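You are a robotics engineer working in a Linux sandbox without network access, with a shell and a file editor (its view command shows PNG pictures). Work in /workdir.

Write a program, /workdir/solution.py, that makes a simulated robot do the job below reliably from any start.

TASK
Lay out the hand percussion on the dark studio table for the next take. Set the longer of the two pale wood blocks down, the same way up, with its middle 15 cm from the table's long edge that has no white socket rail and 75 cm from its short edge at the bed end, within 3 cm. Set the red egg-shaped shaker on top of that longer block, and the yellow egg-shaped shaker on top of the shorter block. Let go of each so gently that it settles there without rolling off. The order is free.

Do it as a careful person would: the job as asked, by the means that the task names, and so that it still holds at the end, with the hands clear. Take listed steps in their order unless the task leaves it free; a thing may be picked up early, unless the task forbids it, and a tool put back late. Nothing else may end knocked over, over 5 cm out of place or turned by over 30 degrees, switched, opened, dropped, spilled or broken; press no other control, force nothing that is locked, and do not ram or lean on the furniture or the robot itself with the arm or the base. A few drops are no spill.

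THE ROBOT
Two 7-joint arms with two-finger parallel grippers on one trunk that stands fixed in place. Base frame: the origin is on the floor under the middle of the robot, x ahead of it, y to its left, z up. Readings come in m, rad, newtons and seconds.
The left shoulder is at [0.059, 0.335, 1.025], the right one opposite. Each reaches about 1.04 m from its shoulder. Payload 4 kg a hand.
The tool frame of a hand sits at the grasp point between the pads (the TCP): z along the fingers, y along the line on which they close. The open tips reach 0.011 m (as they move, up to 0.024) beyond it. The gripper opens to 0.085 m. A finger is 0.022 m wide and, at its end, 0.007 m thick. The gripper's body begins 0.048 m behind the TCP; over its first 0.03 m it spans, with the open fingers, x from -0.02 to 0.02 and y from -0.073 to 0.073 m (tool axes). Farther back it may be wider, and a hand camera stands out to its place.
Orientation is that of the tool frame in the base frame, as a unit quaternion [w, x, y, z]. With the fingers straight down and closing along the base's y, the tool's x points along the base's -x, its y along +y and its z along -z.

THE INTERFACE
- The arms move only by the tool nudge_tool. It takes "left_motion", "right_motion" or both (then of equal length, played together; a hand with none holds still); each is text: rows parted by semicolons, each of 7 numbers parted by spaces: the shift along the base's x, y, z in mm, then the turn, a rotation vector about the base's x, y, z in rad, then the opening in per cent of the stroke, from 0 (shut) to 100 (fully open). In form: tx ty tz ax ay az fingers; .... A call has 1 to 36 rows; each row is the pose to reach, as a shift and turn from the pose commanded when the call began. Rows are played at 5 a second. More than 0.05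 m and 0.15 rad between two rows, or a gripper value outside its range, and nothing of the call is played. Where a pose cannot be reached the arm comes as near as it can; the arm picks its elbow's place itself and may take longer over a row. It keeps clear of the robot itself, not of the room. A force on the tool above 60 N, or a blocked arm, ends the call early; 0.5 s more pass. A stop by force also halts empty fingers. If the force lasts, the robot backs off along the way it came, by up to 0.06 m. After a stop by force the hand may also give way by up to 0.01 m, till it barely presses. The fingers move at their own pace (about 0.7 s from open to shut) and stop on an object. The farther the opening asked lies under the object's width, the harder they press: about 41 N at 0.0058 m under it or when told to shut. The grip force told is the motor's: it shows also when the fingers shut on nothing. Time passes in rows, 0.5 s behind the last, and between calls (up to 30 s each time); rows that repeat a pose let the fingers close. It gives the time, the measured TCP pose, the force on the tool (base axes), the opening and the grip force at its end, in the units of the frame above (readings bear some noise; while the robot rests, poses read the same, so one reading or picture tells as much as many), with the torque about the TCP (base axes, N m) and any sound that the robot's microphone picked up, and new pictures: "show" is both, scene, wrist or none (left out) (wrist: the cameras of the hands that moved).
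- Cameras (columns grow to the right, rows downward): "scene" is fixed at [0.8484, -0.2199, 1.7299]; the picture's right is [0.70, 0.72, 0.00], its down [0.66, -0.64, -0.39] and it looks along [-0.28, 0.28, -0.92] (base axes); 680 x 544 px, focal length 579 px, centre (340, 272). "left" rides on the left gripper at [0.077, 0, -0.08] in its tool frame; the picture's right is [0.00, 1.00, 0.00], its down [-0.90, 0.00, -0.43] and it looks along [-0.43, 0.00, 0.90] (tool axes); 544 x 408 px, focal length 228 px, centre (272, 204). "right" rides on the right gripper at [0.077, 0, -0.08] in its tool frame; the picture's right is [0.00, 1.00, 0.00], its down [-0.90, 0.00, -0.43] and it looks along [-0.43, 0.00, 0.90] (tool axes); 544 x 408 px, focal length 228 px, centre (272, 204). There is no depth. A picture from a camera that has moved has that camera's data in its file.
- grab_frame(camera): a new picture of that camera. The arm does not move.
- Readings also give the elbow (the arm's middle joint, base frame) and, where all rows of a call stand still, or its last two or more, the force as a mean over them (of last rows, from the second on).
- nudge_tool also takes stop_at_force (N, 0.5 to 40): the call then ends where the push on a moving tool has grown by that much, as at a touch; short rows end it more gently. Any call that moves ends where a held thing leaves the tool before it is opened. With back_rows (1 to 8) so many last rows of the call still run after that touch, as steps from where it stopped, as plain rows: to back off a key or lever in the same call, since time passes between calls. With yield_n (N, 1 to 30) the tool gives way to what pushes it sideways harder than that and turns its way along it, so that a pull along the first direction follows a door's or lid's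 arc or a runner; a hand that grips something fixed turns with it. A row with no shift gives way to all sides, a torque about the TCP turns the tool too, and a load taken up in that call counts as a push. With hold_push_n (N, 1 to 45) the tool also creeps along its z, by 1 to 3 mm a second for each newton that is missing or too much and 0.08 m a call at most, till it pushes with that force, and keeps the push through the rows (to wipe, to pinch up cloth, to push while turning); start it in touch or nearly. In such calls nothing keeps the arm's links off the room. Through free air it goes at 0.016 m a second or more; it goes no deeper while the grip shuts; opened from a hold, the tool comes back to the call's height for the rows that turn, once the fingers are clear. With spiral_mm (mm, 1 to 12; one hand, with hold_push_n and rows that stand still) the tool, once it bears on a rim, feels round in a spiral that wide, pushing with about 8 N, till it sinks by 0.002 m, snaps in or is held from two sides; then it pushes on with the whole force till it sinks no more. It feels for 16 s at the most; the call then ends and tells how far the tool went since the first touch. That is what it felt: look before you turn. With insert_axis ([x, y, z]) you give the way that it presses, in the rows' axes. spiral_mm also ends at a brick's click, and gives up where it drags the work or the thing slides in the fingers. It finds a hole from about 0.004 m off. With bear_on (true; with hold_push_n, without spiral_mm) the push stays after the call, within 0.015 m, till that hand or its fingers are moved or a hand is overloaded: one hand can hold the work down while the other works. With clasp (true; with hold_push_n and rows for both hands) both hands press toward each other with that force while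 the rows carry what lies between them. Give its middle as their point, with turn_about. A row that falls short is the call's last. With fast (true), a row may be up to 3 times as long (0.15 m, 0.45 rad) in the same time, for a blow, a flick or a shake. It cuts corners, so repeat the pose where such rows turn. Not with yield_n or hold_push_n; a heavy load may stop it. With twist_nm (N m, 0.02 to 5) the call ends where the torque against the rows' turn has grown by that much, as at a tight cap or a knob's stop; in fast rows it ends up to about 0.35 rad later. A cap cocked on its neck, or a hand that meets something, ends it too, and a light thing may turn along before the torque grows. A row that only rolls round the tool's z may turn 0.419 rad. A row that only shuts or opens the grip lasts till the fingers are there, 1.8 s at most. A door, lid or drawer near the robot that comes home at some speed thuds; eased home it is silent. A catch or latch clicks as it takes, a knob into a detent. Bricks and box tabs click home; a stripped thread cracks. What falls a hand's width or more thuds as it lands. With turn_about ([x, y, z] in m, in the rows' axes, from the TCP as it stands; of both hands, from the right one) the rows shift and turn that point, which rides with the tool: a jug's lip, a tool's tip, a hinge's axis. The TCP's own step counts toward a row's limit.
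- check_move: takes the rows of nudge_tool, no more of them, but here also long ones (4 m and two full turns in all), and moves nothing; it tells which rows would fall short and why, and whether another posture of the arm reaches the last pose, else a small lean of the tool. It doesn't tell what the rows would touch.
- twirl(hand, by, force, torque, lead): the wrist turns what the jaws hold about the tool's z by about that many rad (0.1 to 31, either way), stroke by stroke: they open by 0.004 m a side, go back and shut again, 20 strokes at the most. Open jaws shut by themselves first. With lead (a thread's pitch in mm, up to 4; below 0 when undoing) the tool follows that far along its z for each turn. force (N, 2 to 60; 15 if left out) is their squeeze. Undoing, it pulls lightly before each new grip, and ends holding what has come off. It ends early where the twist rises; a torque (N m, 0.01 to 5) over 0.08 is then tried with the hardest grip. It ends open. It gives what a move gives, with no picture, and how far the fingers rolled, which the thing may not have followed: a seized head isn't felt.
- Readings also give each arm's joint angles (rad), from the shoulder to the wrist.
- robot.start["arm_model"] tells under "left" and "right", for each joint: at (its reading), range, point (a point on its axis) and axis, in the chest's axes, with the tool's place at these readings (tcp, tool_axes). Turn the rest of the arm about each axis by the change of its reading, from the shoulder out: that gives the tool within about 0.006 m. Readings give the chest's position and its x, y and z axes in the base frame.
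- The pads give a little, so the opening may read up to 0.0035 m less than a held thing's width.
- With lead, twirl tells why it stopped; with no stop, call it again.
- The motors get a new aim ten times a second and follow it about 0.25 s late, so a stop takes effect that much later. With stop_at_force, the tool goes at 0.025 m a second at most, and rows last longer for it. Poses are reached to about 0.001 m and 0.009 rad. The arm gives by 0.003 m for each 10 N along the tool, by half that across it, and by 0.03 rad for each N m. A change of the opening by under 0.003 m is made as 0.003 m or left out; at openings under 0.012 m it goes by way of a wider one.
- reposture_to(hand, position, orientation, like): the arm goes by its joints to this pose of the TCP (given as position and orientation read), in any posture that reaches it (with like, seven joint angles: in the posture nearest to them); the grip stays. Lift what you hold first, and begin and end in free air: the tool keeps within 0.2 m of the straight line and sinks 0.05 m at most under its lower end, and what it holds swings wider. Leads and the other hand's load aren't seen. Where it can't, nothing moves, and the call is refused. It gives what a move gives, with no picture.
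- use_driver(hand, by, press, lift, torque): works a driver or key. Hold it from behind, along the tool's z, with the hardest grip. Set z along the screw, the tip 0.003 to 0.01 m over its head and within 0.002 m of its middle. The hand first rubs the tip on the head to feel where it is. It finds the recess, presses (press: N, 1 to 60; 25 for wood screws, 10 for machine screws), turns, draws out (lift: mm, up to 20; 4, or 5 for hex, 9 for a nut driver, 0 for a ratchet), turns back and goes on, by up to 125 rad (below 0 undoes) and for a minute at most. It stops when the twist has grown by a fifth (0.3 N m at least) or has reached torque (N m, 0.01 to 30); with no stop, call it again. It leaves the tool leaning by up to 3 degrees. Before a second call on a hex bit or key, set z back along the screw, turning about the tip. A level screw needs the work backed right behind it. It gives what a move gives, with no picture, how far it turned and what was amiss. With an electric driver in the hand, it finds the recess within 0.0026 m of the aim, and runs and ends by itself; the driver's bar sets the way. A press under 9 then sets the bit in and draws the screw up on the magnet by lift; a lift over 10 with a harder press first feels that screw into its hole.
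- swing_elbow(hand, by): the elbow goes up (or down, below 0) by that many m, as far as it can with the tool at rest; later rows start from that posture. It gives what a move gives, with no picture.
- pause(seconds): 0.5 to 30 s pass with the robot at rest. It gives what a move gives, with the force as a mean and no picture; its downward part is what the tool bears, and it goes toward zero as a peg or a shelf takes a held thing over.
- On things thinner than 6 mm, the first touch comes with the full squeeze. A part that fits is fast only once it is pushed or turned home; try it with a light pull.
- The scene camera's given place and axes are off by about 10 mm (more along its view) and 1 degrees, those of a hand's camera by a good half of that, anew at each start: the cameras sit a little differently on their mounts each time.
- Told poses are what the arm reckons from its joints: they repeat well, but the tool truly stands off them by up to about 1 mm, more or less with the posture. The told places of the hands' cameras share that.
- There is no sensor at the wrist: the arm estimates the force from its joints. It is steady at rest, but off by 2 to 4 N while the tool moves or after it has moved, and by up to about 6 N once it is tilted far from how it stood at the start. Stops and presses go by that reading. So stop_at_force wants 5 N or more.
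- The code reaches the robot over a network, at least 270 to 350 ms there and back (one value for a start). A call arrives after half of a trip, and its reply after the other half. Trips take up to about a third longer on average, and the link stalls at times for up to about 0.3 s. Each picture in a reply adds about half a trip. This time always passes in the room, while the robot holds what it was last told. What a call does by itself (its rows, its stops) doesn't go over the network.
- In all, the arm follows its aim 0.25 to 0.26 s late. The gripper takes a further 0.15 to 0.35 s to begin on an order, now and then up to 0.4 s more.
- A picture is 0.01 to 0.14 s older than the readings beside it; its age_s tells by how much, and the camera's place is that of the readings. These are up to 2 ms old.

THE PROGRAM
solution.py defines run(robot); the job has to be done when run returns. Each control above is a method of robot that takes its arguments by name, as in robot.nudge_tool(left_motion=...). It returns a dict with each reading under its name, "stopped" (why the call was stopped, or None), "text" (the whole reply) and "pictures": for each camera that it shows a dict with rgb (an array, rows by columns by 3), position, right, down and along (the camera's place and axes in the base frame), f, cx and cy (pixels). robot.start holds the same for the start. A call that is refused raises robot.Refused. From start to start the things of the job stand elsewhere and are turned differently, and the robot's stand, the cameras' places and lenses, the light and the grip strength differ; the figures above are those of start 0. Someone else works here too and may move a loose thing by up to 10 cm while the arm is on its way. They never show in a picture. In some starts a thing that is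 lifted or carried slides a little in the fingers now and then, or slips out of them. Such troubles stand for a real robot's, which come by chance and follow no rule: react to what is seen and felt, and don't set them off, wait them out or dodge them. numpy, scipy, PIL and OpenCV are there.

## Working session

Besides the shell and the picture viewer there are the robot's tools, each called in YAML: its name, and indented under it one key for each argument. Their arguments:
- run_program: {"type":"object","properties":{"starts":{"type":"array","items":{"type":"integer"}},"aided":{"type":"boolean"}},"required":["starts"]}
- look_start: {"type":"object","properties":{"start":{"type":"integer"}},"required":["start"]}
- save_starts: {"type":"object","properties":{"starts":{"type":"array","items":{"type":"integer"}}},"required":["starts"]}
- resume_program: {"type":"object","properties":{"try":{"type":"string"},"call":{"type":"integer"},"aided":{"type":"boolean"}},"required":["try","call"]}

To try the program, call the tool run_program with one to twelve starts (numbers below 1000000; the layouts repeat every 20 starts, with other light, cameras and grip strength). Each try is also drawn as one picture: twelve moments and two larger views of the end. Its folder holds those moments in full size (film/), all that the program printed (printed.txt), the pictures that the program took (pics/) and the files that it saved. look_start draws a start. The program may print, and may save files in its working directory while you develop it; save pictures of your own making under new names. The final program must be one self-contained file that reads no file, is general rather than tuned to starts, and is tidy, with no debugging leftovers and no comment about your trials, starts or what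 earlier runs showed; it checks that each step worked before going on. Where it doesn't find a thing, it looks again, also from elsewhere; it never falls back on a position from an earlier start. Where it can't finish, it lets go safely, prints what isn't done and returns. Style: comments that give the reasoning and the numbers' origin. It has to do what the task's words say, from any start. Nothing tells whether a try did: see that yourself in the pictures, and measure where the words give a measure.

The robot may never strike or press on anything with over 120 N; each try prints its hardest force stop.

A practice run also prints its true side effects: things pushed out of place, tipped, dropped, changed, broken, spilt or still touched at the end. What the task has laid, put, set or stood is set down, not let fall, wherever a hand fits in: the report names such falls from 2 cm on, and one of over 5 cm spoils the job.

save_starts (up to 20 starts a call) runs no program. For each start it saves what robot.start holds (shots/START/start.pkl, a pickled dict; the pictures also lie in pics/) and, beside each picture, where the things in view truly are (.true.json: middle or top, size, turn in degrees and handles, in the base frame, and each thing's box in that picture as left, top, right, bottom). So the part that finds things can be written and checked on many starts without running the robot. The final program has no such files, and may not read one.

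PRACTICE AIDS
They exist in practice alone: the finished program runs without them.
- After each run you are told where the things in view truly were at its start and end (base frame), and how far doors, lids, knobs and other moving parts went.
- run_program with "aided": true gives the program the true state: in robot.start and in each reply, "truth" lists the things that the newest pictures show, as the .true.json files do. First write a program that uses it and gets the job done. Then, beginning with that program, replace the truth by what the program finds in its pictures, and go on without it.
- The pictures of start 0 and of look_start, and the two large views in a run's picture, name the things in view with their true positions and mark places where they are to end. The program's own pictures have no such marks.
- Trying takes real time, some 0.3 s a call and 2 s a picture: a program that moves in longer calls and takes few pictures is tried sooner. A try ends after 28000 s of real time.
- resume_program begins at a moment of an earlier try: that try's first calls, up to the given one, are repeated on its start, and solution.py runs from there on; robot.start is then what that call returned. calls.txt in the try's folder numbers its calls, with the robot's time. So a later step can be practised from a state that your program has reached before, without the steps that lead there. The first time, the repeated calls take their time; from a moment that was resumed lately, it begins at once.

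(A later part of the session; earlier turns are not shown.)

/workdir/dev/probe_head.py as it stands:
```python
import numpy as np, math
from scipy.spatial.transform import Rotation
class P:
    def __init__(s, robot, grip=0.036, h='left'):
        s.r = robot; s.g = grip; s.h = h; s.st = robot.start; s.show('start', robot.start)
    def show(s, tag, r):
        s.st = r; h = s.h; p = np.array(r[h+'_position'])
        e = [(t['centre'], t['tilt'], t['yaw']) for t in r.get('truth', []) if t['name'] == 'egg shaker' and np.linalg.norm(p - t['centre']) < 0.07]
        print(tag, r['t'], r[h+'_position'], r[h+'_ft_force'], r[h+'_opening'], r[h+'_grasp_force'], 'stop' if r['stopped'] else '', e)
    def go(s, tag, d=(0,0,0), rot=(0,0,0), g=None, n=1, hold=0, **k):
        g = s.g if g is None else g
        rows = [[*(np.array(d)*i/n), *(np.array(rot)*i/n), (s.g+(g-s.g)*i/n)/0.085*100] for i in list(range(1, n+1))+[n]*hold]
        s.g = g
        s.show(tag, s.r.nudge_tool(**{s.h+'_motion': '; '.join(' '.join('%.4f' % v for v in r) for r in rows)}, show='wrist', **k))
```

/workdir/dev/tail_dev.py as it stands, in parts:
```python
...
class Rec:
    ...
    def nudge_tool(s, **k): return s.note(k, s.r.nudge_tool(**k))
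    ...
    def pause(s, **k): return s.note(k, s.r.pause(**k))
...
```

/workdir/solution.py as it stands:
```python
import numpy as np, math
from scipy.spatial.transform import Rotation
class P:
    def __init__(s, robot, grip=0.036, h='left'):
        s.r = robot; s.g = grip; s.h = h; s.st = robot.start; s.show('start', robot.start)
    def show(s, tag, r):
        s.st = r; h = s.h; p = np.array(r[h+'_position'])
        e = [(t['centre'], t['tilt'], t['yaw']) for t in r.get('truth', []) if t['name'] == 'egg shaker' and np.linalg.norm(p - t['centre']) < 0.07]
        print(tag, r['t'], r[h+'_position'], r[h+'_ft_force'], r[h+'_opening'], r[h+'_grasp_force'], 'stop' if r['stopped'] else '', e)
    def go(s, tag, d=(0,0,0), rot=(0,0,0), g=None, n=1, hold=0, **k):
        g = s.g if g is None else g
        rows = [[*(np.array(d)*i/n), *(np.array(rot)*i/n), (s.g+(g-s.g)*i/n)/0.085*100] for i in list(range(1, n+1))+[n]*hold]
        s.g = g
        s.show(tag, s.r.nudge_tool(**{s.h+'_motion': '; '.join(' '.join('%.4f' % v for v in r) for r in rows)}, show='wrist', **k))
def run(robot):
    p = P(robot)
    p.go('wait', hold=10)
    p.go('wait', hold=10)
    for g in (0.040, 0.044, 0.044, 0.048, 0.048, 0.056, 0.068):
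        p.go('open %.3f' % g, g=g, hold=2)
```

resume_program:
  try: "019_start411"
  call: 21
  aided: true

```text
start 411: the program ran to its end; ended at 86 s after 9 calls; force stops 0; side effects: none; picture: runs/029_start411/film.png
truly, at the start (base frame, m): wood block middle [0.757, -0.275, 0.746], turned 20.0 degrees; studio table front top [0.73, 0.01, 0.725], turned 0.0 degrees; egg shaker middle [0.724, -0.164, 0.752], turned 45.0 degrees; egg shaker middle [0.742, 0.218, 0.752], turned -116.0 degrees; wood block middle [0.784, 0.392, 0.746], turned -88.0 degrees; egg shaker middle [0.67, 0.13, 0.752], turned 0.0 degrees
truly, at the end (base frame, m): wood block middle [0.757, -0.275, 0.746], turned 20.0 degrees; studio table front top [0.73, 0.01, 0.725], turned 0.0 degrees; egg shaker middle [0.724, -0.164, 0.752], turned 45.0 degrees; egg shaker middle [0.782, 0.392, 0.795], turned -123.0 degrees; wood block middle [0.784, 0.392, 0.746], turned -88.0 degrees; cassette middle [0.915, 0.39, 0.731], turned -86.0 degrees; drum machine step eight button middle [0.923, 0.512, 0.768], slid to -0.0 (shut 0.0, open 0.003); drum machine step seven button middle [0.923, 0.54, 0.768], slid to -0.0 (shut 0.0, open 0.003); pencil middle [0.974, 0.298, 0.728], turned 2.0 degrees; red patch cable plug middle [0.929, 0.236, 0.729], turned -91.0 degrees; drum machine fill button middle [0.972, 0.51, 0.768], slid to -0.0 (shut 0.0, open 0.003); drum machine step six button middle [0.923, 0.568, 0.768], slid to -0.0 (shut 0.0, open 0.003); cassette middle [1.0, 0.395, 0.731], turned -95.0 degrees; drum machine clear button middle [0.972, 0.544, 0.768], slid to -0.0 (shut 0.0, open 0.003); drum machine step five button middle [0.923, 0.596, 0.768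], slid to -0.0 (shut 0.0, open 0.003); drum machine play button middle [1.0, 0.51, 0.768], slid to -0.0 (shut 0.0, open 0.003)
truly, parts that move: drum machine step eight button slides from 0 (shut) to 3 (open) mm: -0 at the start, -0 to -0 on the way, -0 at the end; drum machine step seven button slides from 0 (shut) to 3 (open) mm: -0 at the start, -0 to -0 on the way, -0 at the end; drum machine fill button slides from 0 (shut) to 3 (open) mm: -0 at the start, -0 to -0 on the way, -0 at the end; drum machine step six button slides from 0 (shut) to 3 (open) mm: -0 at the start, -0 to -0 on the way, -0 at the end; drum machine clear button slides from 0 (shut) to 3 (open) mm: -0 at the start, -0 to -0 on the way, -0 at the end; drum machine step five button slides from 0 (shut) to 3 (open) mm: -0 at the start, -0 to -0 on the way, -0 at the end; drum machine play button slides from 0 (shut) to 3 (open) mm: -0 at the start, -0 to -0 on the way, -0 at the end
start 67.1 [0.7814, 0.3918, 0.8019] [-1.2, -0.9, 0.1] 0.0388 15.0 stop [([0.784, 0.392, 0.796], 3, -122.0)]
wait 70.1 [0.7802, 0.392, 0.8021] [-1.6, -0.7, -0.3] 0.0388 14.8  [([0.783, 0.392, 0.796], 3, -122.0)]
wait 73.4 [0.7802, 0.392, 0.8021] [-1.6, -0.8, -0.2] 0.0388 14.7  [([0.783, 0.392, 0.796], 3, -122.0)]
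open 0.040 75.5 [0.7802, 0.392, 0.8021] [-1.6, -0.8, -0.2] 0.0404 0.1  [([0.782, 0.392, 0.795], 0, -123.0)]
open 0.044 77.1 [0.7802, 0.392, 0.8021] [-1.4, -0.5, 0.0] 0.0444 0.1  [([0.782, 0.392, 0.795], 0, -123.0)]
open 0.044 78.7 [0.7802, 0.392, 0.8021] [-1.6, -0.8, 0.0] 0.0444 0.1  [([0.782, 0.392, 0.795], 0, -123.0)]
open 0.048 80.4 [0.7802, 0.392, 0.8021] [-1.6, -0.6, -0.2] 0.0484 0.0  [([0.782, 0.392, 0.795], 0, -123.0)]
open 0.048 82.1 [0.7802, 0.392, 0.8021] [-1.7, -0.6, -0.1] 0.0484 0.1  [([0.782, 0.392, 0.795], 0, -123.0)]
open 0.056 84.1 [0.7802, 0.392, 0.8021] [-1.6, -0.6, -0.1] 0.0564 0.0  [([0.782, 0.392, 0.795], 0, -123.0)]
open 0.068 86.1 [0.7802, 0.392, 0.8021] [-1.6, -0.5, 0.0] 0.0684 0.2  [([0.782, 0.392, 0.795], 0, -123.0)]
```

resume_program:
  try: "019_start405"
  call: 21
  aided: true

```text
start 405: the program ran to its end; ended at 81 s after 9 calls; force stops 0; side effects: none; picture: runs/030_start405/film.png
truly, at the start (base frame, m): wood block middle [0.761, -0.389, 0.746], turned 20.0 degrees; studio table front top [0.78, 0.01, 0.725], turned 0.0 degrees; egg shaker middle [0.898, -0.141, 0.752], turned -70.0 degrees; egg shaker middle [0.671, 0.222, 0.752], turned 47.0 degrees; wood block middle [0.836, 0.224, 0.746], turned 70.0 degrees; egg shaker middle [0.72, 0.13, 0.752], turned 0.0 degrees
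truly, at the end (base frame, m): wood block middle [0.761, -0.389, 0.746], turned 20.0 degrees; studio table front top [0.78, 0.01, 0.725], turned 0.0 degrees; egg shaker middle [0.898, -0.141, 0.752], turned -70.0 degrees; egg shaker middle [0.836, 0.224, 0.795], turned 42.0 degrees; wood block middle [0.836, 0.224, 0.746], turned 70.0 degrees; egg shaker middle [0.72, 0.13, 0.752], turned 0.0 degrees; red patch cable plug middle [0.979, 0.236, 0.729], turned -91.0 degrees; red patch cable plug middle [0.979, 0.184, 0.729], turned 90.0 degrees; yellow patch cable plug middle [0.979, 0.127, 0.729], turned 91.0 degrees; pencil middle [1.024, 0.298, 0.728], turned 2.0 degrees; cassette middle [0.965, 0.39, 0.731], turned -86.0 degrees; yellow patch cable plug middle [0.979, 0.043, 0.729], turned -106.0 degrees; red patch cable middle [1.079, 0.219, 0.727]; yellow patch cable middle [1.063, 0.096, 0.727]; blue patch cable plug middle [0.979, -0.01, 0.729], turned -91.0 degrees; blue patch cable plug middle [0.979, -0.07, 0.729], turned -97.0 degrees
start 62.4 [0.8331, 0.2233, 0.8026] [-1.2, 1.8, 0.2] 0.0387 19.1 stop [([0.836, 0.225, 0.796], 4, 43.0)]
wait 65.4 [0.8333, 0.2232, 0.8026] [-1.0, 1.7, -0.9] 0.0387 19.4  [([0.836, 0.224, 0.796], 4, 43.0)]
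wait 68.6 [0.8333, 0.2232, 0.8026] [-0.9, 1.6, -0.8] 0.0387 19.3  [([0.836, 0.224, 0.796], 4, 43.0)]
open 0.040 70.2 [0.8333, 0.2232, 0.8026] [-0.9, 1.7, -0.7] 0.0403 0.1  [([0.836, 0.224, 0.795], 0, 42.0)]
open 0.044 71.7 [0.8333, 0.2232, 0.8026] [-0.9, 1.7, -0.8] 0.0445 0.0  [([0.836, 0.224, 0.795], 0, 42.0)]
open 0.044 73.2 [0.8333, 0.2232, 0.8026] [-0.9, 1.7, -0.6] 0.0445 0.1  [([0.836, 0.224, 0.795], 0, 42.0)]
open 0.048 74.8 [0.8333, 0.2232, 0.8026] [-1.0, 1.7, -0.8] 0.0484 0.1  [([0.836, 0.224, 0.795], 0, 42.0)]
open 0.048 76.4 [0.8333, 0.2232, 0.8026] [-0.9, 1.7, -0.7] 0.0484 0.0  [([0.836, 0.224, 0.795], 0, 42.0)]
open 0.056 78.3 [0.8333, 0.2232, 0.8026] [-1.1, 1.9, -0.8] 0.0564 0.0  [([0.836, 0.224, 0.795], 0, 42.0)]
open 0.068 80.3 [0.8333, 0.2232, 0.8026] [-1.0, 1.6, -0.8] 0.0684 0.2  [([0.836, 0.224, 0.795], 0, 42.0)]
```

```bash
cd /workdir/dev; cat >> probe_head.py <<'P'

def egg(p):
    q = np.array(p.st[p.h+'_position'])
    e = [t for t in p.st.get('truth', []) if t['name'] == 'egg shaker' and np.linalg.norm(q - t['centre']) < 0.05]
    return e[0] if e else None
def quiet(p, d=(0,0,0), rot=(0,0,0), g=None, n=1, hold=0, **k):
    g = p.g if g is None else g
    rows = [[*(np.array(d)*i/n), *(np.array(rot)*i/n), (p.g+(g-p.g)*i/n)/0.085*100] for i in list(range(1, n+1))+[n]*hold]
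    p.g = g
    p.st = p.r.nudge_tool(**{p.h+'_motion': '; '.join(' '.join('%.4f' % v for v in r) for r in rows)}, **k)
    e = egg(p)
    return '%s/%.1f' % (e and e['tilt'], 1000*p.st[p.h+'_opening'])
def goto(p, pos, A, **k):
    w,x,y,z = p.st[p.h+'_orientation']; B = Rotation.from_quat([x,y,z,w]).as_matrix()
    d = 1000*(np.array(pos) - p.st[p.h+'_position']); rot = Rotation.from_matrix(A@B.T).as_rotvec()
    return quiet(p, d, rot, n=int(max(np.linalg.norm(d)/10, np.linalg.norm(rot)/0.08))+1, **k)
def orientation(heading, tilt):
    return Rotation.from_euler("ZY", [heading, -tilt]).as_matrix() @ np.diag([1.0, -1.0, -1.0])
def regrip(p, heading, tilt=math.radians(25), rise=0.0055, under=0.036):
    e = egg(p); A = orientation(heading, tilt)
    goto(p, np.array(e['centre']) + A[:,2]*rise/A[2,2], A)
    quiet(p, g=0.046); s = quiet(p, g=under, n=3)
    return s, A
P
cat probe_head.py - > ../solution.py <<'P'
def run(robot):
    p = P(robot); hd = math.radians(20)
    quiet(p, (0,0,-20), n=20, stop_at_force=5); quiet(p, g=0.041, hold=2); quiet(p, g=0.06, n=3)
    for th in (2, 4, 6, 8, 10, 12, 15):
        for name, ax in (('fwd', (0,1,0)), ('back', (0,-1,0)), ('side', (1,0,0))):
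            s, A = regrip(p, hd)
            out = [th, name, s]
            ax = Rotation.from_euler('Z', hd).apply(ax)
            out.append(quiet(p, (0,0,10), ax*math.radians(th), n=3))
            out.append(quiet(p, (0,0,-22), n=22, stop_at_force=5))
            for g in (0.041, 0.045, 0.049): out.append(quiet(p, g=g, hold=2))
            out.append(quiet(p, g=0.06, n=2))
            print(*out)
            if not egg(p) or egg(p)['tilt'] > 1: return
P
```

```text
(no output)
```

resume_program:
  try: "020_start405"
  call: 20
  aided: true

```text
start 405: the program ran to its end; ended at 99 s after 21 calls; force stops 0; side effects: egg shaker  on the floor; picture: runs/031_start405/film.png
truly, at the start (base frame, m): wood block middle [0.761, -0.389, 0.746], turned 20.0 degrees; studio table front top [0.78, 0.01, 0.725], turned 0.0 degrees; egg shaker middle [0.898, -0.141, 0.752], turned -70.0 degrees; egg shaker middle [0.671, 0.222, 0.752], turned 47.0 degrees; wood block middle [0.836, 0.224, 0.746], turned 70.0 degrees; egg shaker middle [0.72, 0.13, 0.752], turned 0.0 degrees
truly, at the end (base frame, m): wood block middle [0.761, -0.389, 0.746], turned 20.0 degrees; studio table front top [0.78, 0.01, 0.725], turned 0.0 degrees; egg shaker middle [0.898, -0.141, 0.752], turned -70.0 degrees; egg shaker middle [-0.834, 0.653, 0.021], turned 124.0 degrees; wood block middle [0.836, 0.224, 0.746], turned 70.0 degrees; egg shaker middle [0.72, 0.13, 0.752], turned 0.0 degrees; red patch cable plug middle [0.979, 0.236, 0.729], turned -91.0 degrees; red patch cable plug middle [0.979, 0.184, 0.729], turned 90.0 degrees; yellow patch cable plug middle [0.979, 0.127, 0.729], turned 91.0 degrees; pencil middle [1.024, 0.298, 0.728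], turned 2.0 degrees; cassette middle [0.965, 0.39, 0.731], turned -86.0 degrees; yellow patch cable plug middle [0.979, 0.043, 0.729], turned -106.0 degrees; red patch cable middle [1.079, 0.219, 0.727]; yellow patch cable middle [1.063, 0.096, 0.727]; blue patch cable plug middle [0.979, -0.01, 0.729], turned -91.0 degrees; cassette middle [1.05, 0.395, 0.731], turned -95.0 degrees
truly, parts that move: practice pad power button slides from 0 (shut) to 3 (open) mm: -0 at the start, -0 to -0 on the way, -0 at the end
start 60.5 [0.8337, 0.2237, 0.8096] [0.6, 0.5, -0.2] 0.0393 20.6  [([0.837, 0.225, 0.803], 1, 45.0)]
2 fwd 0/39.3 2/39.3 2/39.3 0/40.8 0/44.7 0/48.9 0/60.8
2 back 0/38.7 2/38.7 2/38.7 2/41.1 None/45.2 None/49.1 None/60.3
```

```bash
cd /workdir/dev; cat probe_head.py - > ../solution.py <<'P'
def run(robot):
    p = P(robot); hd = math.radians(20)
    quiet(p, (0,0,-20), n=20, stop_at_force=5); quiet(p, g=0.041, hold=2); quiet(p, g=0.06, n=3)
    for th in (1, -1, 2, -2, 3, -3, 4, -4, 6, -6, 8, -8):
        s, A = regrip(p, hd)
        out = [th, s]
        ax = Rotation.from_euler('Z', hd).apply((1,0,0))
        out.append(quiet(p, (0,0,10), ax*math.radians(th), n=3))
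        out.append(quiet(p, (0,0,-22), n=22, stop_at_force=5))
        for g in (0.040, 0.040, 0.044, 0.044): out.append(quiet(p, g=g, hold=2))
        if egg(p) and egg(p)['tilt'] > 0:
            out.append('fix')
            out.append(quiet(p, g=0.036, n=3))
            out.append(quiet(p, (0,0,10), -ax*math.radians(th), n=3))
            out.append(quiet(p, (0,0,-22), n=22, stop_at_force=5))
            for g in (0.040, 0.044): out.append(quiet(p, g=g, hold=2))
        print(*out, egg(p) and egg(p)['yaw'])
        if not egg(p) or egg(p)['tilt'] > 1: return
        out.append(quiet(p, g=0.06, n=2))
P
```

```text
(no output)
```

resume_program:
  try: "020_start405"
  call: 20
  aided: true

```text
start 405: the program ran to its end; ended at 273 s after 123 calls; force stops 0; side effects: none; picture: runs/032_start405/film.png
truly, at the start (base frame, m): wood block middle [0.761, -0.389, 0.746], turned 20.0 degrees; studio table front top [0.78, 0.01, 0.725], turned 0.0 degrees; egg shaker middle [0.898, -0.141, 0.752], turned -70.0 degrees; egg shaker middle [0.671, 0.222, 0.752], turned 47.0 degrees; wood block middle [0.836, 0.224, 0.746], turned 70.0 degrees; egg shaker middle [0.72, 0.13, 0.752], turned 0.0 degrees
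truly, at the end (base frame, m): wood block middle [0.761, -0.389, 0.746], turned 20.0 degrees; studio table front top [0.78, 0.01, 0.725], turned 0.0 degrees; egg shaker middle [0.898, -0.141, 0.752], turned -70.0 degrees; egg shaker middle [0.84, 0.222, 0.795], turned 43.0 degrees; wood block middle [0.836, 0.224, 0.746], turned 70.0 degrees; egg shaker middle [0.72, 0.13, 0.752], turned 0.0 degrees; red patch cable plug middle [0.979, 0.236, 0.729], turned -91.0 degrees; red patch cable plug middle [0.979, 0.184, 0.729], turned 90.0 degrees; yellow patch cable plug middle [0.979, 0.127, 0.729], turned 91.0 degrees; pencil middle [1.024, 0.298, 0.728], turned 2.0 degrees; cassette middle [0.965, 0.39, 0.731], turned -86.0 degrees; yellow patch cable plug middle [0.979, 0.043, 0.729], turned -106.0 degrees; red patch cable middle [1.079, 0.219, 0.727]; yellow patch cable middle [1.063, 0.096, 0.727]; blue patch cable plug middle [0.979, -0.01, 0.729], turned -91.0 degrees; blue patch cable plug middle [0.979, -0.07, 0.729], turned -97.0 degrees
start 60.5 [0.8337, 0.2237, 0.8096] [0.6, 0.5, -0.2] 0.0393 20.6  [([0.837, 0.225, 0.803], 1, 45.0)]
1 0/39.3 1/39.3 1/39.3 0/39.5 0/39.5 0/43.7 0/43.7 44.0
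-1 0/38.7 1/38.7 0/38.7 0/40.3 0/40.3 0/44.5 0/44.5 43.0
2 0/38.7 2/38.7 2/38.5 0/40.0 0/40.0 0/43.9 0/43.9 43.0
-2 0/38.7 2/38.7 2/38.7 0/40.3 0/40.3 0/44.5 0/44.5 43.0
3 0/38.7 3/38.7 3/38.7 0/40.3 0/40.3 0/44.5 0/44.5 42.0
-3 0/38.7 3/38.7 3/38.7 0/40.3 0/40.3 0/44.5 0/44.5 43.0
4 0/38.5 4/38.5 4/38.5 0/40.3 0/40.3 0/44.5 0/44.5 42.0
-4 0/38.7 4/38.7 4/38.7 0/40.3 0/40.3 0/44.5 0/44.5 43.0
6 0/38.5 6/38.5 6/38.5 0/40.3 0/40.3 0/44.5 0/44.5 42.0
-6 0/38.5 6/38.5 6/38.5 0/40.3 0/40.3 0/44.5 0/44.5 42.0
8 0/38.7 8/38.7 8/38.7 0/40.3 0/40.3 0/44.5 0/44.5 42.0
-8 0/38.7 8/38.7 8/38.7 0/40.3 0/40.3 0/44.5 0/44.5 43.0
```

```bash
cd /workdir/dev; tail -24 ../runs/031_start405/calls.txt | tr '\n' ';'; ls ../runs/031_start405/film; cat probe_head.py - > ../solution.py <<'P'
def run(robot):
    p = P(robot)
    p.show('w', robot.pause(seconds=0.5))
    p.go('41', g=0.041, hold=2)
    for i in range(4): p.show('w', robot.pause(seconds=0.5))
    p.go('41', g=0.041)
    p.go('45', g=0.045)
    p.go('45', g=0.045)
P
```

```text
18 57.4 s nudge_tool;19 59.3 s nudge_tool;20 60.5 s nudge_tool;21 64.0 s nudge_tool;22 65.9 s nudge_tool;23 67.8 s nudge_tool;24 68.7 s nudge_tool;25 70.2 s nudge_tool;26 72.0 s nudge_tool;27 73.4 s nudge_tool;28 77.1 s nudge_tool;29 78.5 s nudge_tool;30 80.3 s nudge_tool;31 81.9 s nudge_tool;32 83.7 s nudge_tool;33 84.7 s nudge_tool;34 85.9 s nudge_tool;35 87.5 s nudge_tool;36 88.9 s nudge_tool;37 92.6 s nudge_tool;38 94.0 s nudge_tool;39 95.5 s nudge_tool;40 97.4 s nudge_tool;41 99.2 s nudge_tool;00_0s.png
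01_13s.png
02_20s.png
03_35s.png
04_41s.png
05_52s.png
06_57s.png
07_70s.png
08_77s.png
09_89s.png
10_94s.png
11_99s.png
```

resume_program:
  try: "031_start405"
  call: 37
  aided: true

```text
start 405: the program ran to its end; ended at 105 s after 9 calls; force stops 0; side effects: none; picture: runs/033_start405/film.png
truly, at the start (base frame, m): wood block middle [0.761, -0.389, 0.746], turned 20.0 degrees; studio table front top [0.78, 0.01, 0.725], turned 0.0 degrees; egg shaker middle [0.898, -0.141, 0.752], turned -70.0 degrees; egg shaker middle [0.671, 0.222, 0.752], turned 47.0 degrees; wood block middle [0.836, 0.224, 0.746], turned 70.0 degrees; egg shaker middle [0.72, 0.13, 0.752], turned 0.0 degrees
truly, at the end (base frame, m): wood block middle [0.761, -0.389, 0.746], turned 20.0 degrees; studio table front top [0.78, 0.01, 0.725], turned 0.0 degrees; egg shaker middle [0.898, -0.141, 0.752], turned -70.0 degrees; egg shaker middle [0.835, 0.223, 0.795], turned 43.0 degrees; wood block middle [0.836, 0.224, 0.746], turned 70.0 degrees; egg shaker middle [0.72, 0.13, 0.752], turned 0.0 degrees; red patch cable plug middle [0.979, 0.236, 0.729], turned -91.0 degrees; red patch cable plug middle [0.979, 0.184, 0.729], turned 90.0 degrees; yellow patch cable plug middle [0.979, 0.127, 0.729], turned 91.0 degrees; pencil middle [1.024, 0.298, 0.728], turned 2.0 degrees; cassette middle [0.965, 0.39, 0.731], turned -86.0 degrees; yellow patch cable plug middle [0.979, 0.043, 0.729], turned -106.0 degrees; red patch cable middle [1.079, 0.219, 0.727]; yellow patch cable middle [1.063, 0.096, 0.727]; blue patch cable plug middle [0.979, -0.01, 0.729], turned -91.0 degrees; blue patch cable plug middle [0.979, -0.07, 0.729], turned -97.0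 degrees
start 92.6 [0.8339, 0.2218, 0.8013] [-0.1, 1.0, -2.3] 0.0387 16.6 stop [([0.835, 0.222, 0.796], 2, 43.0)]
w 93.9 [0.8339, 0.2218, 0.8013] [-0.2, 1.0, -2.8] 0.0387 16.8  [([0.835, 0.222, 0.796], 2, 43.0)]
41 95.3 [0.8335, 0.2219, 0.8012] [-0.7, 0.8, -2.9] 0.0411 0.1  [([0.835, 0.223, 0.795], 0, 43.0)]
w 96.8 [0.8335, 0.2218, 0.8013] [-0.7, 0.8, -2.8] 0.0411 0.1  [([0.835, 0.223, 0.795], 0, 43.0)]
w 98.1 [0.8335, 0.2219, 0.8013] [-0.7, 0.8, -3.0] 0.0411 0.0  [([0.835, 0.223, 0.795], 0, 43.0)]
w 99.5 [0.8335, 0.2219, 0.8013] [-0.7, 0.7, -2.9] 0.0411 0.1  [([0.835, 0.223, 0.795], 0, 43.0)]
w 100.8 [0.8335, 0.2218, 0.8013] [-0.9, 0.6, -2.8] 0.0411 0.1  [([0.835, 0.223, 0.795], 0, 43.0)]
41 101.8 [0.8335, 0.2218, 0.8013] [-0.7, 0.7, -2.8] 0.0411 0.0  [([0.835, 0.223, 0.795], 0, 43.0)]
45 103.4 [0.8335, 0.2219, 0.8013] [-0.7, 0.7, -2.9] 0.0452 0.0  [([0.835, 0.223, 0.795], 0, 43.0)]
45 104.6 [0.8335, 0.2219, 0.8013] [-0.8, 0.7, -2.8] 0.0452 0.2  [([0.835, 0.223, 0.795], 0, 43.0)]
```

```bash
cd /workdir/dev; cat probe_head.py - > ../solution.py <<'P'
def run(robot):
    p = P(robot, grip=0.041)
    for i in range(3): p.show('w', robot.pause(seconds=0.5))
    p.go('41', g=0.041)
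    p.go('45', g=0.045, hold=2)
    p.go('45', g=0.045)
P
```

```text
(no output)
```

resume_program:
  try: "031_start405"
  call: 38
  aided: true

```text
start 405: the program ran to its end; ended at 102 s after 6 calls; force stops 0; side effects: none; picture: runs/034_start405/film.png
truly, at the start (base frame, m): wood block middle [0.761, -0.389, 0.746], turned 20.0 degrees; studio table front top [0.78, 0.01, 0.725], turned 0.0 degrees; egg shaker middle [0.898, -0.141, 0.752], turned -70.0 degrees; egg shaker middle [0.671, 0.222, 0.752], turned 47.0 degrees; wood block middle [0.836, 0.224, 0.746], turned 70.0 degrees; egg shaker middle [0.72, 0.13, 0.752], turned 0.0 degrees
truly, at the end (base frame, m): wood block middle [0.761, -0.389, 0.746], turned 20.0 degrees; studio table front top [0.78, 0.01, 0.725], turned 0.0 degrees; egg shaker middle [0.898, -0.141, 0.752], turned -70.0 degrees; egg shaker middle [0.836, 0.222, 0.795], turned 43.0 degrees; wood block middle [0.836, 0.224, 0.746], turned 70.0 degrees; egg shaker middle [0.72, 0.13, 0.752], turned 0.0 degrees; red patch cable plug middle [0.979, 0.236, 0.729], turned -91.0 degrees; red patch cable plug middle [0.979, 0.184, 0.729], turned 90.0 degrees; yellow patch cable plug middle [0.979, 0.127, 0.729], turned 91.0 degrees; pencil middle [1.024, 0.298, 0.728], turned 2.0 degrees; cassette middle [0.965, 0.39, 0.731], turned -86.0 degrees; yellow patch cable plug middle [0.979, 0.043, 0.729], turned -106.0 degrees; red patch cable middle [1.079, 0.219, 0.727]; yellow patch cable middle [1.063, 0.096, 0.727]; blue patch cable plug middle [0.979, -0.01, 0.729], turned -91.0 degrees; blue patch cable plug middle [0.979, -0.07, 0.729], turned -97.0 degrees
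start 94.0 [0.8334, 0.2219, 0.8012] [0.0, 1.7, -3.0] 0.0411 0.0  [([0.835, 0.223, 0.796], 2, 43.0)]
w 95.4 [0.8334, 0.2219, 0.8012] [0.1, 1.7, -3.0] 0.0411 0.0  [([0.835, 0.223, 0.796], 2, 43.0)]
w 96.7 [0.8334, 0.2219, 0.8012] [0.0, 2.0, -3.0] 0.0411 0.0  [([0.836, 0.222, 0.795], 0, 43.0)]
w 98.0 [0.8334, 0.2219, 0.8012] [0.0, 1.7, -2.9] 0.0411 0.1  [([0.836, 0.222, 0.795], 0, 43.0)]
41 99.0 [0.8334, 0.2219, 0.8012] [0.0, 1.7, -3.0] 0.0411 0.0  [([0.836, 0.222, 0.795], 0, 43.0)]
45 100.7 [0.8334, 0.2219, 0.8012] [-0.1, 1.8, -2.9] 0.0452 0.1  [([0.836, 0.222, 0.795], 0, 43.0)]
45 101.8 [0.8334, 0.2219, 0.8012] [0.0, 1.7, -2.9] 0.0452 0.0  [([0.836, 0.222, 0.795], 0, 43.0)]
```

```bash
cd /workdir/dev; cat probe_head.py - > ../solution.py <<'P'
import pickle
def run(robot):
    p = P(robot, grip=0.041)
    L = []
    for i in range(10):
        r = robot.grab_frame(camera='left')
        e = [t for t in r['truth'] if t['name'] == 'egg shaker' and abs(t['centre'][1]-0.222) < 0.05]
        print([k for k in r if k not in ('truth',)] if i == 0 else '', r.get('text', '')[:80].replace('\n', ' '), [(t['centre'], t['tilt'], t['foot_top_z']) for t in e])
        L.append(r['pictures']['left']['rgb'])
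    pickle.dump(L, open('frames.pkl', 'wb'))
P
```

```text
(no output)
```

resume_program:
  try: "031_start405"
  call: 38
  aided: true

```text
start 405: the program ran to its end; ended at 99 s after 10 calls; force stops 0; side effects: none; picture: runs/035_start405/film.png
truly, at the start (base frame, m): wood block middle [0.761, -0.389, 0.746], turned 20.0 degrees; studio table front top [0.78, 0.01, 0.725], turned 0.0 degrees; egg shaker middle [0.898, -0.141, 0.752], turned -70.0 degrees; egg shaker middle [0.671, 0.222, 0.752], turned 47.0 degrees; wood block middle [0.836, 0.224, 0.746], turned 70.0 degrees; egg shaker middle [0.72, 0.13, 0.752], turned 0.0 degrees
truly, at the end (base frame, m): wood block middle [0.761, -0.389, 0.746], turned 20.0 degrees; studio table front top [0.78, 0.01, 0.725], turned 0.0 degrees; egg shaker middle [0.898, -0.141, 0.752], turned -70.0 degrees; egg shaker middle [0.836, 0.222, 0.795], turned 43.0 degrees; wood block middle [0.836, 0.224, 0.746], turned 70.0 degrees; egg shaker middle [0.72, 0.13, 0.752], turned 0.0 degrees; red patch cable plug middle [0.979, 0.236, 0.729], turned -91.0 degrees; red patch cable plug middle [0.979, 0.184, 0.729], turned 90.0 degrees; yellow patch cable plug middle [0.979, 0.127, 0.729], turned 91.0 degrees; pencil middle [1.024, 0.298, 0.728], turned 2.0 degrees; cassette middle [0.965, 0.39, 0.731], turned -86.0 degrees; yellow patch cable plug middle [0.979, 0.043, 0.729], turned -106.0 degrees; red patch cable middle [1.079, 0.219, 0.727]; yellow patch cable middle [1.063, 0.096, 0.727]; blue patch cable plug middle [0.979, -0.01, 0.729], turned -91.0 degrees; blue patch cable plug middle [0.979, -0.07, 0.729], turned -97.0 degrees
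start 94.0 [0.8334, 0.2219, 0.8012] [0.0, 1.7, -3.0] 0.0411 0.0  [([0.835, 0.223, 0.796], 2, 43.0)]
['stopped', 'text', 'taken', 'pictures'] taken [([0.834, 0.223, 0.796], 3, [0.767, 0.825])]
 taken [([0.834, 0.223, 0.796], 3, [0.767, 0.825])]
 taken [([0.837, 0.222, 0.796], 3, [0.767, 0.825])]
 taken [([0.836, 0.223, 0.796], 0, [0.768, 0.823])]
 taken [([0.836, 0.222, 0.796], 0, [0.768, 0.823])]
 taken [([0.836, 0.222, 0.795], 0, [0.768, 0.823])]
 taken [([0.836, 0.222, 0.795], 0, [0.768, 0.823])]
 taken [([0.836, 0.222, 0.795], 0, [0.768, 0.823])]
 taken [([0.836, 0.222, 0.795], 0, [0.768, 0.823])]
 taken [([0.836, 0.222, 0.795], 0, [0.768, 0.823])]
```

```bash
cd /workdir/dev; cat >> probe_head.py <<'P'
def state(p):
    e = egg(p)
    return e and e['tilt']
def trial(p, hd, th, direction, gap, home):
    s, A = regrip(p, hd)
    out = ['th %.1f dir %d gap %.1f' % (th, direction, gap*1000), s]
    ax = Rotation.from_euler('Z', hd + math.radians(direction)).apply((0,1,0))
    d = 1000*(np.array(home) - egg(p)['centre'][:2])
    out.append(quiet(p, (*d,10), ax*math.radians(th), n=3))
    out.append(quiet(p, (0,0,-22), n=22, stop_at_force=5))
    out.append(quiet(p, g=p.st[p.h+'_opening'] + gap))
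    out.append('F%.0f' % p.st[p.h+'_grasp_force'])
    seq = [state(p)]
    while seq[-1] is not None and seq[-3:] != [0,0,0] and len(seq) < 12:
        p.st = p.r.pause(seconds=0.5); seq.append(state(p))
    out.append(seq)
    if seq[-1] == 0:
        out.append(quiet(p, g=0.06, n=3))
    print(*out)
    return egg(p) and egg(p)['tilt'] <= 6
P
cat probe_head.py - > ../solution.py <<'P'
def run(robot):
    p = P(robot); hd = math.radians(20)
    quiet(p, (0,0,-20), n=20, stop_at_force=5); quiet(p, g=0.041, hold=2); quiet(p, g=0.06, n=3)
    home = egg(p)['centre'][:2]
    for gap in (0.001, 0.0025):
        for th in (2, 4, 6):
            for direction in (0, 180, 45, 135, 225, 315):
                if not trial(p, hd, th, direction, gap, home): return
P
```

```text
(no output)
```

resume_program:
  try: "020_start405"
  call: 20
  aided: true

```text
start 405: the program ran to its end; ended at 94 s after 18 calls; force stops 0; side effects: none; picture: runs/036_start405/film.png
truly, at the start (base frame, m): wood block middle [0.761, -0.389, 0.746], turned 20.0 degrees; studio table front top [0.78, 0.01, 0.725], turned 0.0 degrees; egg shaker middle [0.898, -0.141, 0.752], turned -70.0 degrees; egg shaker middle [0.671, 0.222, 0.752], turned 47.0 degrees; wood block middle [0.836, 0.224, 0.746], turned 70.0 degrees; egg shaker middle [0.72, 0.13, 0.752], turned 0.0 degrees
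truly, at the end (base frame, m): wood block middle [0.761, -0.389, 0.746], turned 20.0 degrees; studio table front top [0.78, 0.01, 0.725], turned 0.0 degrees; egg shaker middle [0.898, -0.141, 0.752], turned -70.0 degrees; egg shaker middle [0.766, 0.23, 0.746], turned 8.0 degrees; wood block middle [0.836, 0.224, 0.746], turned 70.0 degrees; egg shaker middle [0.72, 0.13, 0.752], turned 0.0 degrees; red patch cable plug middle [0.979, 0.236, 0.729], turned -91.0 degrees; red patch cable plug middle [0.979, 0.184, 0.729], turned 90.0 degrees; yellow patch cable plug middle [0.979, 0.127, 0.729], turned 91.0 degrees; pencil middle [1.024, 0.298, 0.728], turned 2.0 degrees; cassette middle [0.965, 0.39, 0.731], turned -86.0 degrees; yellow patch cable plug middle [0.979, 0.043, 0.729], turned -106.0 degrees; red patch cable middle [1.079, 0.219, 0.727]; yellow patch cable middle [1.063, 0.096, 0.727]; blue patch cable plug middle [0.979, -0.01, 0.729], turned -91.0 degrees; blue patch cable plug middle [0.979, -0.07, 0.729], turned -97.0 degrees
start 60.5 [0.8337, 0.2237, 0.8096] [0.6, 0.5, -0.2] 0.0393 20.6  [([0.837, 0.225, 0.803], 1, 45.0)]
th 2.0 dir 0 gap 1.0 0/39.3 2/39.3 2/39.3 0/40.8 F0 [0, 0, 0] 0/60.8
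th 2.0 dir 180 gap 1.0 0/38.7 2/38.7 2/38.7 None/40.3 F0 [None]
```

```bash
cd /workdir/dev; cat probe_head.py - > ../solution.py <<'P'
def run(robot):
    p = P(robot); hd = math.radians(20)
    quiet(p, (0,0,-20), n=20, stop_at_force=5); quiet(p, g=0.041, hold=2); quiet(p, g=0.058, n=3)
    print(egg(p))
    y = np.array([-math.sin(hd), math.cos(hd), 0])
    quiet(p, 8*y, n=8)
    for k in range(9, 22):
        quiet(p, y, n=2, hold=2)
        e = egg(p)
        print(k, p.st['left_position'], e and (e['centre'], e['tilt'], e['foot_top_z']))
        if not e or e['tilt'] > 25: break
P
```

```text
(no output)
```

resume_program:
  try: "020_start405"
  call: 20
  aided: true

```text
start 405: the program ran to its end; ended at 91 s after 17 calls; force stops 0; side effects: none; picture: runs/037_start405/film.png
truly, at the start (base frame, m): wood block middle [0.761, -0.389, 0.746], turned 20.0 degrees; studio table front top [0.78, 0.01, 0.725], turned 0.0 degrees; egg shaker middle [0.898, -0.141, 0.752], turned -70.0 degrees; egg shaker middle [0.671, 0.222, 0.752], turned 47.0 degrees; wood block middle [0.836, 0.224, 0.746], turned 70.0 degrees; egg shaker middle [0.72, 0.13, 0.752], turned 0.0 degrees
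truly, at the end (base frame, m): wood block middle [0.761, -0.389, 0.746], turned 20.0 degrees; studio table front top [0.78, 0.01, 0.725], turned 0.0 degrees; egg shaker middle [0.898, -0.141, 0.752], turned -70.0 degrees; egg shaker middle [0.833, 0.235, 0.795], turned 43.0 degrees; wood block middle [0.836, 0.224, 0.746], turned 70.0 degrees; egg shaker middle [0.72, 0.13, 0.752], turned 0.0 degrees; red patch cable plug middle [0.979, 0.236, 0.729], turned -91.0 degrees; red patch cable plug middle [0.979, 0.184, 0.729], turned 90.0 degrees; yellow patch cable plug middle [0.979, 0.127, 0.729], turned 91.0 degrees; pencil middle [1.024, 0.298, 0.728], turned 2.0 degrees; cassette middle [0.965, 0.39, 0.731], turned -86.0 degrees; yellow patch cable plug middle [0.979, 0.043, 0.729], turned -106.0 degrees; red patch cable middle [1.079, 0.219, 0.727]; yellow patch cable middle [1.063, 0.096, 0.727]; blue patch cable plug middle [0.979, -0.01, 0.729], turned -91.0 degrees; blue patch cable plug middle [0.979, -0.07, 0.729], turned -97.0 degrees
start 60.5 [0.8337, 0.2237, 0.8096] [0.6, 0.5, -0.2] 0.0393 20.6  [([0.837, 0.225, 0.803], 1, 45.0)]
{'name': 'egg shaker', 'centre': [0.837, 0.225, 0.795], 'size': [0.042, 0.042, 0.055], 'yaw': 45.0, 'tilt': 0, 'foot_top_z': [0.768, 0.823]}
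9 [0.8298, 0.2321, 0.8019] ([0.837, 0.225, 0.795], 0, [0.768, 0.823])
10 [0.8297, 0.2329, 0.8018] ([0.837, 0.225, 0.795], 0, [0.768, 0.823])
11 [0.8296, 0.2339, 0.8019] ([0.836, 0.226, 0.795], 0, [0.768, 0.823])
12 [0.8293, 0.2348, 0.802] ([0.836, 0.227, 0.795], 0, [0.768, 0.823])
13 [0.8284, 0.2358, 0.8019] ([0.835, 0.228, 0.795], 0, [0.768, 0.823])
14 [0.8284, 0.237, 0.8019] ([0.835, 0.229, 0.795], 0, [0.768, 0.823])
15 [0.8281, 0.2376, 0.802] ([0.835, 0.23, 0.796], 0, [0.768, 0.823])
16 [0.828, 0.2388, 0.8016] ([0.835, 0.231, 0.795], 0, [0.768, 0.823])
17 [0.8279, 0.2395, 0.8017] ([0.835, 0.231, 0.796], 0, [0.768, 0.823])
18 [0.8279, 0.2406, 0.8017] ([0.834, 0.232, 0.795], 0, [0.768, 0.823])
19 [0.8268, 0.2412, 0.8015] ([0.834, 0.233, 0.795], 0, [0.768, 0.823])
20 [0.8268, 0.2422, 0.8019] ([0.833, 0.234, 0.795], 0, [0.768, 0.823])
21 [0.8265, 0.2431, 0.8017] ([0.833, 0.235, 0.795], 0, [0.768, 0.823])
```

```bash
cd /workdir/dev; cat >> probe_head.py <<'P'
def trial2(p, hd, th, direction, home, pre, gap, tilt=25):
    s, A = regrip(p, hd, math.radians(tilt))
    ax = Rotation.from_euler('Z', hd + math.radians(direction)).apply((0,1,0))
    d = 1000*(np.array(home) - egg(p)['centre'][:2])
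    quiet(p, (*d,10), ax*math.radians(th), n=3)
    f0 = np.array(p.st[p.h+'_ft_force'])
    s = quiet(p, (0,0,-22), n=22, stop_at_force=5)
    z = p.st[p.h+'_position'][2]
    s = pre(p) or s
    f1 = np.array(p.st[p.h+'_ft_force']); q1 = np.array(p.st[p.h+'_position']); c1 = egg(p)['centre']
    quiet(p, g=p.st[p.h+'_opening'] + gap)
    f2 = np.array(p.st[p.h+'_ft_force']); q2 = np.array(p.st[p.h+'_position'])
    seq = [state(p)]
    while seq[-1] is not None and seq[-2:] != [0,0] and len(seq) < 12:
        p.st = p.r.pause(seconds=0.5); seq.append(state(p))
    print(th, direction, s, 'z', z, q1[2], 'dF', np.round(f1-f2,1), 'dq', np.round(1000*(q2-q1),1), seq)
    if seq[-1] == 0: quiet(p, g=0.06, n=3)
    return egg(p) and egg(p)['tilt'] <= 6
def begin(robot):
    p = P(robot)
    quiet(p, (0,0,-20), n=20, stop_at_force=5); quiet(p, g=0.041, hold=2); quiet(p, g=0.06, n=3)
    return p, math.radians(20), egg(p)['centre'][:2]
P
cat probe_head.py - > ../solution.py <<'P'
def run(robot):
    p, hd, home = begin(robot)
    for rep in range(2):
      for direction in (180, 0, 150, 210):
        for th in (2, 3, 4):
            if not trial2(p, hd, th, direction, home, lambda p: quiet(p, (0,0,1), hold=1), 0.001): return
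P
```

```text
(no output)
```

resume_program:
  try: "020_start405"
  call: 20
  aided: true

```text
start 405: the program ran to its end; ended at 96 s after 19 calls; force stops 0; side effects: egg shaker  on the floor; picture: runs/038_start405/film.png
truly, at the start (base frame, m): wood block middle [0.761, -0.389, 0.746], turned 20.0 degrees; studio table front top [0.78, 0.01, 0.725], turned 0.0 degrees; egg shaker middle [0.898, -0.141, 0.752], turned -70.0 degrees; egg shaker middle [0.671, 0.222, 0.752], turned 47.0 degrees; wood block middle [0.836, 0.224, 0.746], turned 70.0 degrees; egg shaker middle [0.72, 0.13, 0.752], turned 0.0 degrees
truly, at the end (base frame, m): wood block middle [0.761, -0.389, 0.746], turned 20.0 degrees; studio table front top [0.78, 0.01, 0.725], turned 0.0 degrees; egg shaker middle [0.898, -0.141, 0.752], turned -70.0 degrees; egg shaker middle [0.636, 0.217, 0.746], turned -165.0 degrees; wood block middle [0.836, 0.224, 0.746], turned 70.0 degrees; egg shaker middle [0.72, 0.13, 0.752], turned 0.0 degrees; red patch cable plug middle [0.979, 0.236, 0.729], turned -91.0 degrees; red patch cable plug middle [0.979, 0.184, 0.729], turned 90.0 degrees; yellow patch cable plug middle [0.979, 0.127, 0.729], turned 91.0 degrees; pencil middle [1.024, 0.298, 0.728], turned 2.0 degrees; cassette middle [0.965, 0.39, 0.731], turned -86.0 degrees; yellow patch cable plug middle [0.979, 0.043, 0.729], turned -106.0 degrees; red patch cable middle [1.079, 0.219, 0.727]; yellow patch cable middle [1.063, 0.096, 0.727]; blue patch cable plug middle [0.979, -0.01, 0.729], turned -91.0 degrees; blue patch cable plug middle [0.979, -0.07, 0.729], turned -97.0 degrees
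start 60.5 [0.8337, 0.2237, 0.8096] [0.6, 0.5, -0.2] 0.0393 20.6  [([0.837, 0.225, 0.803], 1, 45.0)]
2 180 2/39.3 z 0.8005 0.8012 dF [ 0.   0.1 -0.3] dq [0.1 0.  0.3] [0, 0]
3 180 3/38.7 z 0.8012 0.8021 dF [-0.1  0.  -0.2] dq [0.1 0.  0.4] [None]
```

```bash
cd /workdir/dev; cat probe_head.py - > ../solution.py <<'P'
def run(robot):
    p, hd, home = begin(robot)
    def press(p):
        return ' '.join(quiet(p, (0,0,-1.5), hold=2) + 'F%.0f' % p.st['left_ft_force'][2] for _ in range(3))
    for i in range(8):
        if not trial2(p, hd, 0, 180, home, lambda p: None, 0.001): return
    for rep in range(2):
      for direction in (180, 0, 150, 210):
        for th in (2, 3, 4):
            if not trial2(p, hd, th, direction, home, press, 0.001): return
P
```

```text
(no output)
```

resume_program:
  try: "020_start405"
  call: 20
  aided: true

```text
start 405: the program ran to its end; ended at 221 s after 87 calls; force stops 0; side effects: egg shaker  on the floor; picture: runs/039_start405/film.png
truly, at the start (base frame, m): wood block middle [0.761, -0.389, 0.746], turned 20.0 degrees; studio table front top [0.78, 0.01, 0.725], turned 0.0 degrees; egg shaker middle [0.898, -0.141, 0.752], turned -70.0 degrees; egg shaker middle [0.671, 0.222, 0.752], turned 47.0 degrees; wood block middle [0.836, 0.224, 0.746], turned 70.0 degrees; egg shaker middle [0.72, 0.13, 0.752], turned 0.0 degrees
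truly, at the end (base frame, m): wood block middle [0.761, -0.389, 0.746], turned 20.0 degrees; studio table front top [0.78, 0.01, 0.725], turned 0.0 degrees; egg shaker middle [0.898, -0.141, 0.752], turned -70.0 degrees; egg shaker middle [0.538, 0.358, 0.359], turned -163.0 degrees; wood block middle [0.836, 0.224, 0.746], turned 70.0 degrees; egg shaker middle [0.72, 0.13, 0.752], turned 0.0 degrees; red patch cable plug middle [0.979, 0.236, 0.729], turned -91.0 degrees; red patch cable plug middle [0.979, 0.184, 0.729], turned 90.0 degrees; yellow patch cable plug middle [0.979, 0.127, 0.729], turned 91.0 degrees; pencil middle [1.024, 0.298, 0.728], turned 2.0 degrees; cassette middle [0.965, 0.39, 0.731], turned -86.0 degrees; yellow patch cable plug middle [0.979, 0.043, 0.729], turned -106.0 degrees; red patch cable middle [1.079, 0.219, 0.727]; yellow patch cable middle [1.063, 0.096, 0.727]; blue patch cable plug middle [0.979, -0.01, 0.729], turned -91.0 degrees; blue patch cable plug middle [0.979, -0.07, 0.729], turned -97.0 degrees
start 60.5 [0.8337, 0.2237, 0.8096] [0.6, 0.5, -0.2] 0.0393 20.6  [([0.837, 0.225, 0.803], 1, 45.0)]
0 180 0/39.3 z 0.8002 0.8002 dF [-0.2 -0.4  1.1] dq [-0.5  0.1 -0.1] [0, 0]
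0 180 0/38.7 z 0.8003 0.8003 dF [ 0.8 -0.4 -0.3] dq [-0.9  0.3  0.1] [0, 0]
0 180 0/38.7 z 0.8004 0.8004 dF [0.1 0.  0.7] dq [-0.2  0.  -0.2] [0, 0]
0 180 0/38.7 z 0.8004 0.8004 dF [-0.4  0.3  0.8] dq [-0.2  0.  -0.3] [0, 0]
0 180 0/38.5 z 0.8003 0.8003 dF [-0.1  0.1  0.7] dq [-0.1  0.  -0.2] [0, 0]
0 180 0/38.5 z 0.8002 0.8002 dF [0.1 0.8 1.5] dq [-1.   0.7 -0.1] [0, 0]
0 180 0/38.5 z 0.8004 0.8004 dF [ 0.2 -0.1  0.7] dq [-0.1  0.1 -0.1] [0, 0]
0 180 0/38.7 z 0.8011 0.8011 dF [-0.3 -0.2  0.8] dq [-0.1  0.1 -0.2] [0, 0]
2 180 2/38.5F2 2/38.5F3 2/38.5F4 z 0.8006 0.8006 dF [-0.8 -0.2  5.7] dq [ 0.4 -0.1 -0.6] [0, 0]
3 180 2/38.5F2 3/38.5F4 3/38.5F6 z 0.7968 0.7968 dF [-1.3  0.7  5.8] dq [-1.2 -0.2 -0.5] [None]
```

```bash
cd /workdir/dev; cat probe_head.py - > ../solution.py <<'P'
def run(robot):
    p, hd, home = begin(robot)
    none = lambda p: None
    for th in (1, 2, 3, 4, 5, 6, 8, 10):
        if not trial2(p, hd, th, 0, home, none, 0.001): return
    print('hand upright')
    for th in (2, 3, 4, 6):
        if not trial2(p, hd, th, 180, home, none, 0.001, tilt=5): return
P
```

```text
(no output)
```

resume_program:
  try: "020_start405"
  call: 20
  aided: true

```text
start 405: the program ran to its end; ended at 107 s after 25 calls; force stops 0; side effects: none; picture: runs/040_start405/film.png
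truly, at the start (base frame, m): wood block middle [0.761, -0.389, 0.746], turned 20.0 degrees; studio table front top [0.78, 0.01, 0.725], turned 0.0 degrees; egg shaker middle [0.898, -0.141, 0.752], turned -70.0 degrees; egg shaker middle [0.671, 0.222, 0.752], turned 47.0 degrees; wood block middle [0.836, 0.224, 0.746], turned 70.0 degrees; egg shaker middle [0.72, 0.13, 0.752], turned 0.0 degrees
truly, at the end (base frame, m): wood block middle [0.761, -0.389, 0.746], turned 20.0 degrees; studio table front top [0.78, 0.01, 0.725], turned 0.0 degrees; egg shaker middle [0.898, -0.141, 0.752], turned -70.0 degrees; egg shaker middle [0.945, 0.155, 0.752], turned -117.0 degrees; wood block middle [0.836, 0.224, 0.746], turned 70.0 degrees; egg shaker middle [0.72, 0.13, 0.752], turned 0.0 degrees; red patch cable plug middle [0.979, 0.236, 0.729], turned -91.0 degrees; red patch cable plug middle [0.979, 0.184, 0.729], turned 90.0 degrees; yellow patch cable plug middle [0.979, 0.127, 0.729], turned 91.0 degrees; pencil middle [1.024, 0.298, 0.728], turned 2.0 degrees; cassette middle [0.965, 0.39, 0.731], turned -86.0 degrees; yellow patch cable plug middle [0.979, 0.043, 0.729], turned -106.0 degrees; red patch cable middle [1.079, 0.219, 0.727]; yellow patch cable middle [1.063, 0.096, 0.727]; blue patch cable plug middle [0.979, -0.01, 0.729], turned -91.0 degrees; blue patch cable plug middle [0.979, -0.07, 0.729], turned -97.0 degrees
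start 60.5 [0.8337, 0.2237, 0.8096] [0.6, 0.5, -0.2] 0.0393 20.6  [([0.837, 0.225, 0.803], 1, 45.0)]
1 0 1/39.3 z 0.8004 0.8004 dF [0.8 0.3 0.6] dq [-0.2  0.  -0.1] [0, 0]
2 0 2/39.3 z 0.8012 0.8012 dF [ 0.2 -0.2  0.4] dq [-0.7 -0.1  0.1] [0, 0]
3 0 3/39.3 z 0.8009 0.8009 dF [-0.1  0.1  0.7] dq [-0.1  0.  -0.1] [None]
```

```bash
cd /workdir/dev; cat >> probe_head.py <<'P'
def stair(p):
    out = []
    w = p.st[p.h+'_opening']
    for x in np.arange(-0.0015, 0.002, 0.0004):
        quiet(p, g=w - 0.0052) if abs(p.g - (w - 0.0052)) > 0.003 else quiet(p, g=p.g-0.0032)
        s = quiet(p, g=w + x)
        out.append('%.1f:%s/F%.1f' % (1000*x, s, p.st[p.h+'_grasp_force']))
        if not egg(p) or p.st[p.h+'_grasp_force'] < 0.5: break
    print('   ', *out)
    return out[-1]
P
cat probe_head.py - > ../solution.py <<'P'
def run(robot):
    p, hd, home = begin(robot)
    for th, direction in ((0, 0), (0, 0), (3, 90), (3, 180), (3, 0), (4, 180), (5, 0), (5, 150)):
        if not trial2(p, hd, th, direction, home, stair, 0.004): return
P
```

```text
(no output)
```

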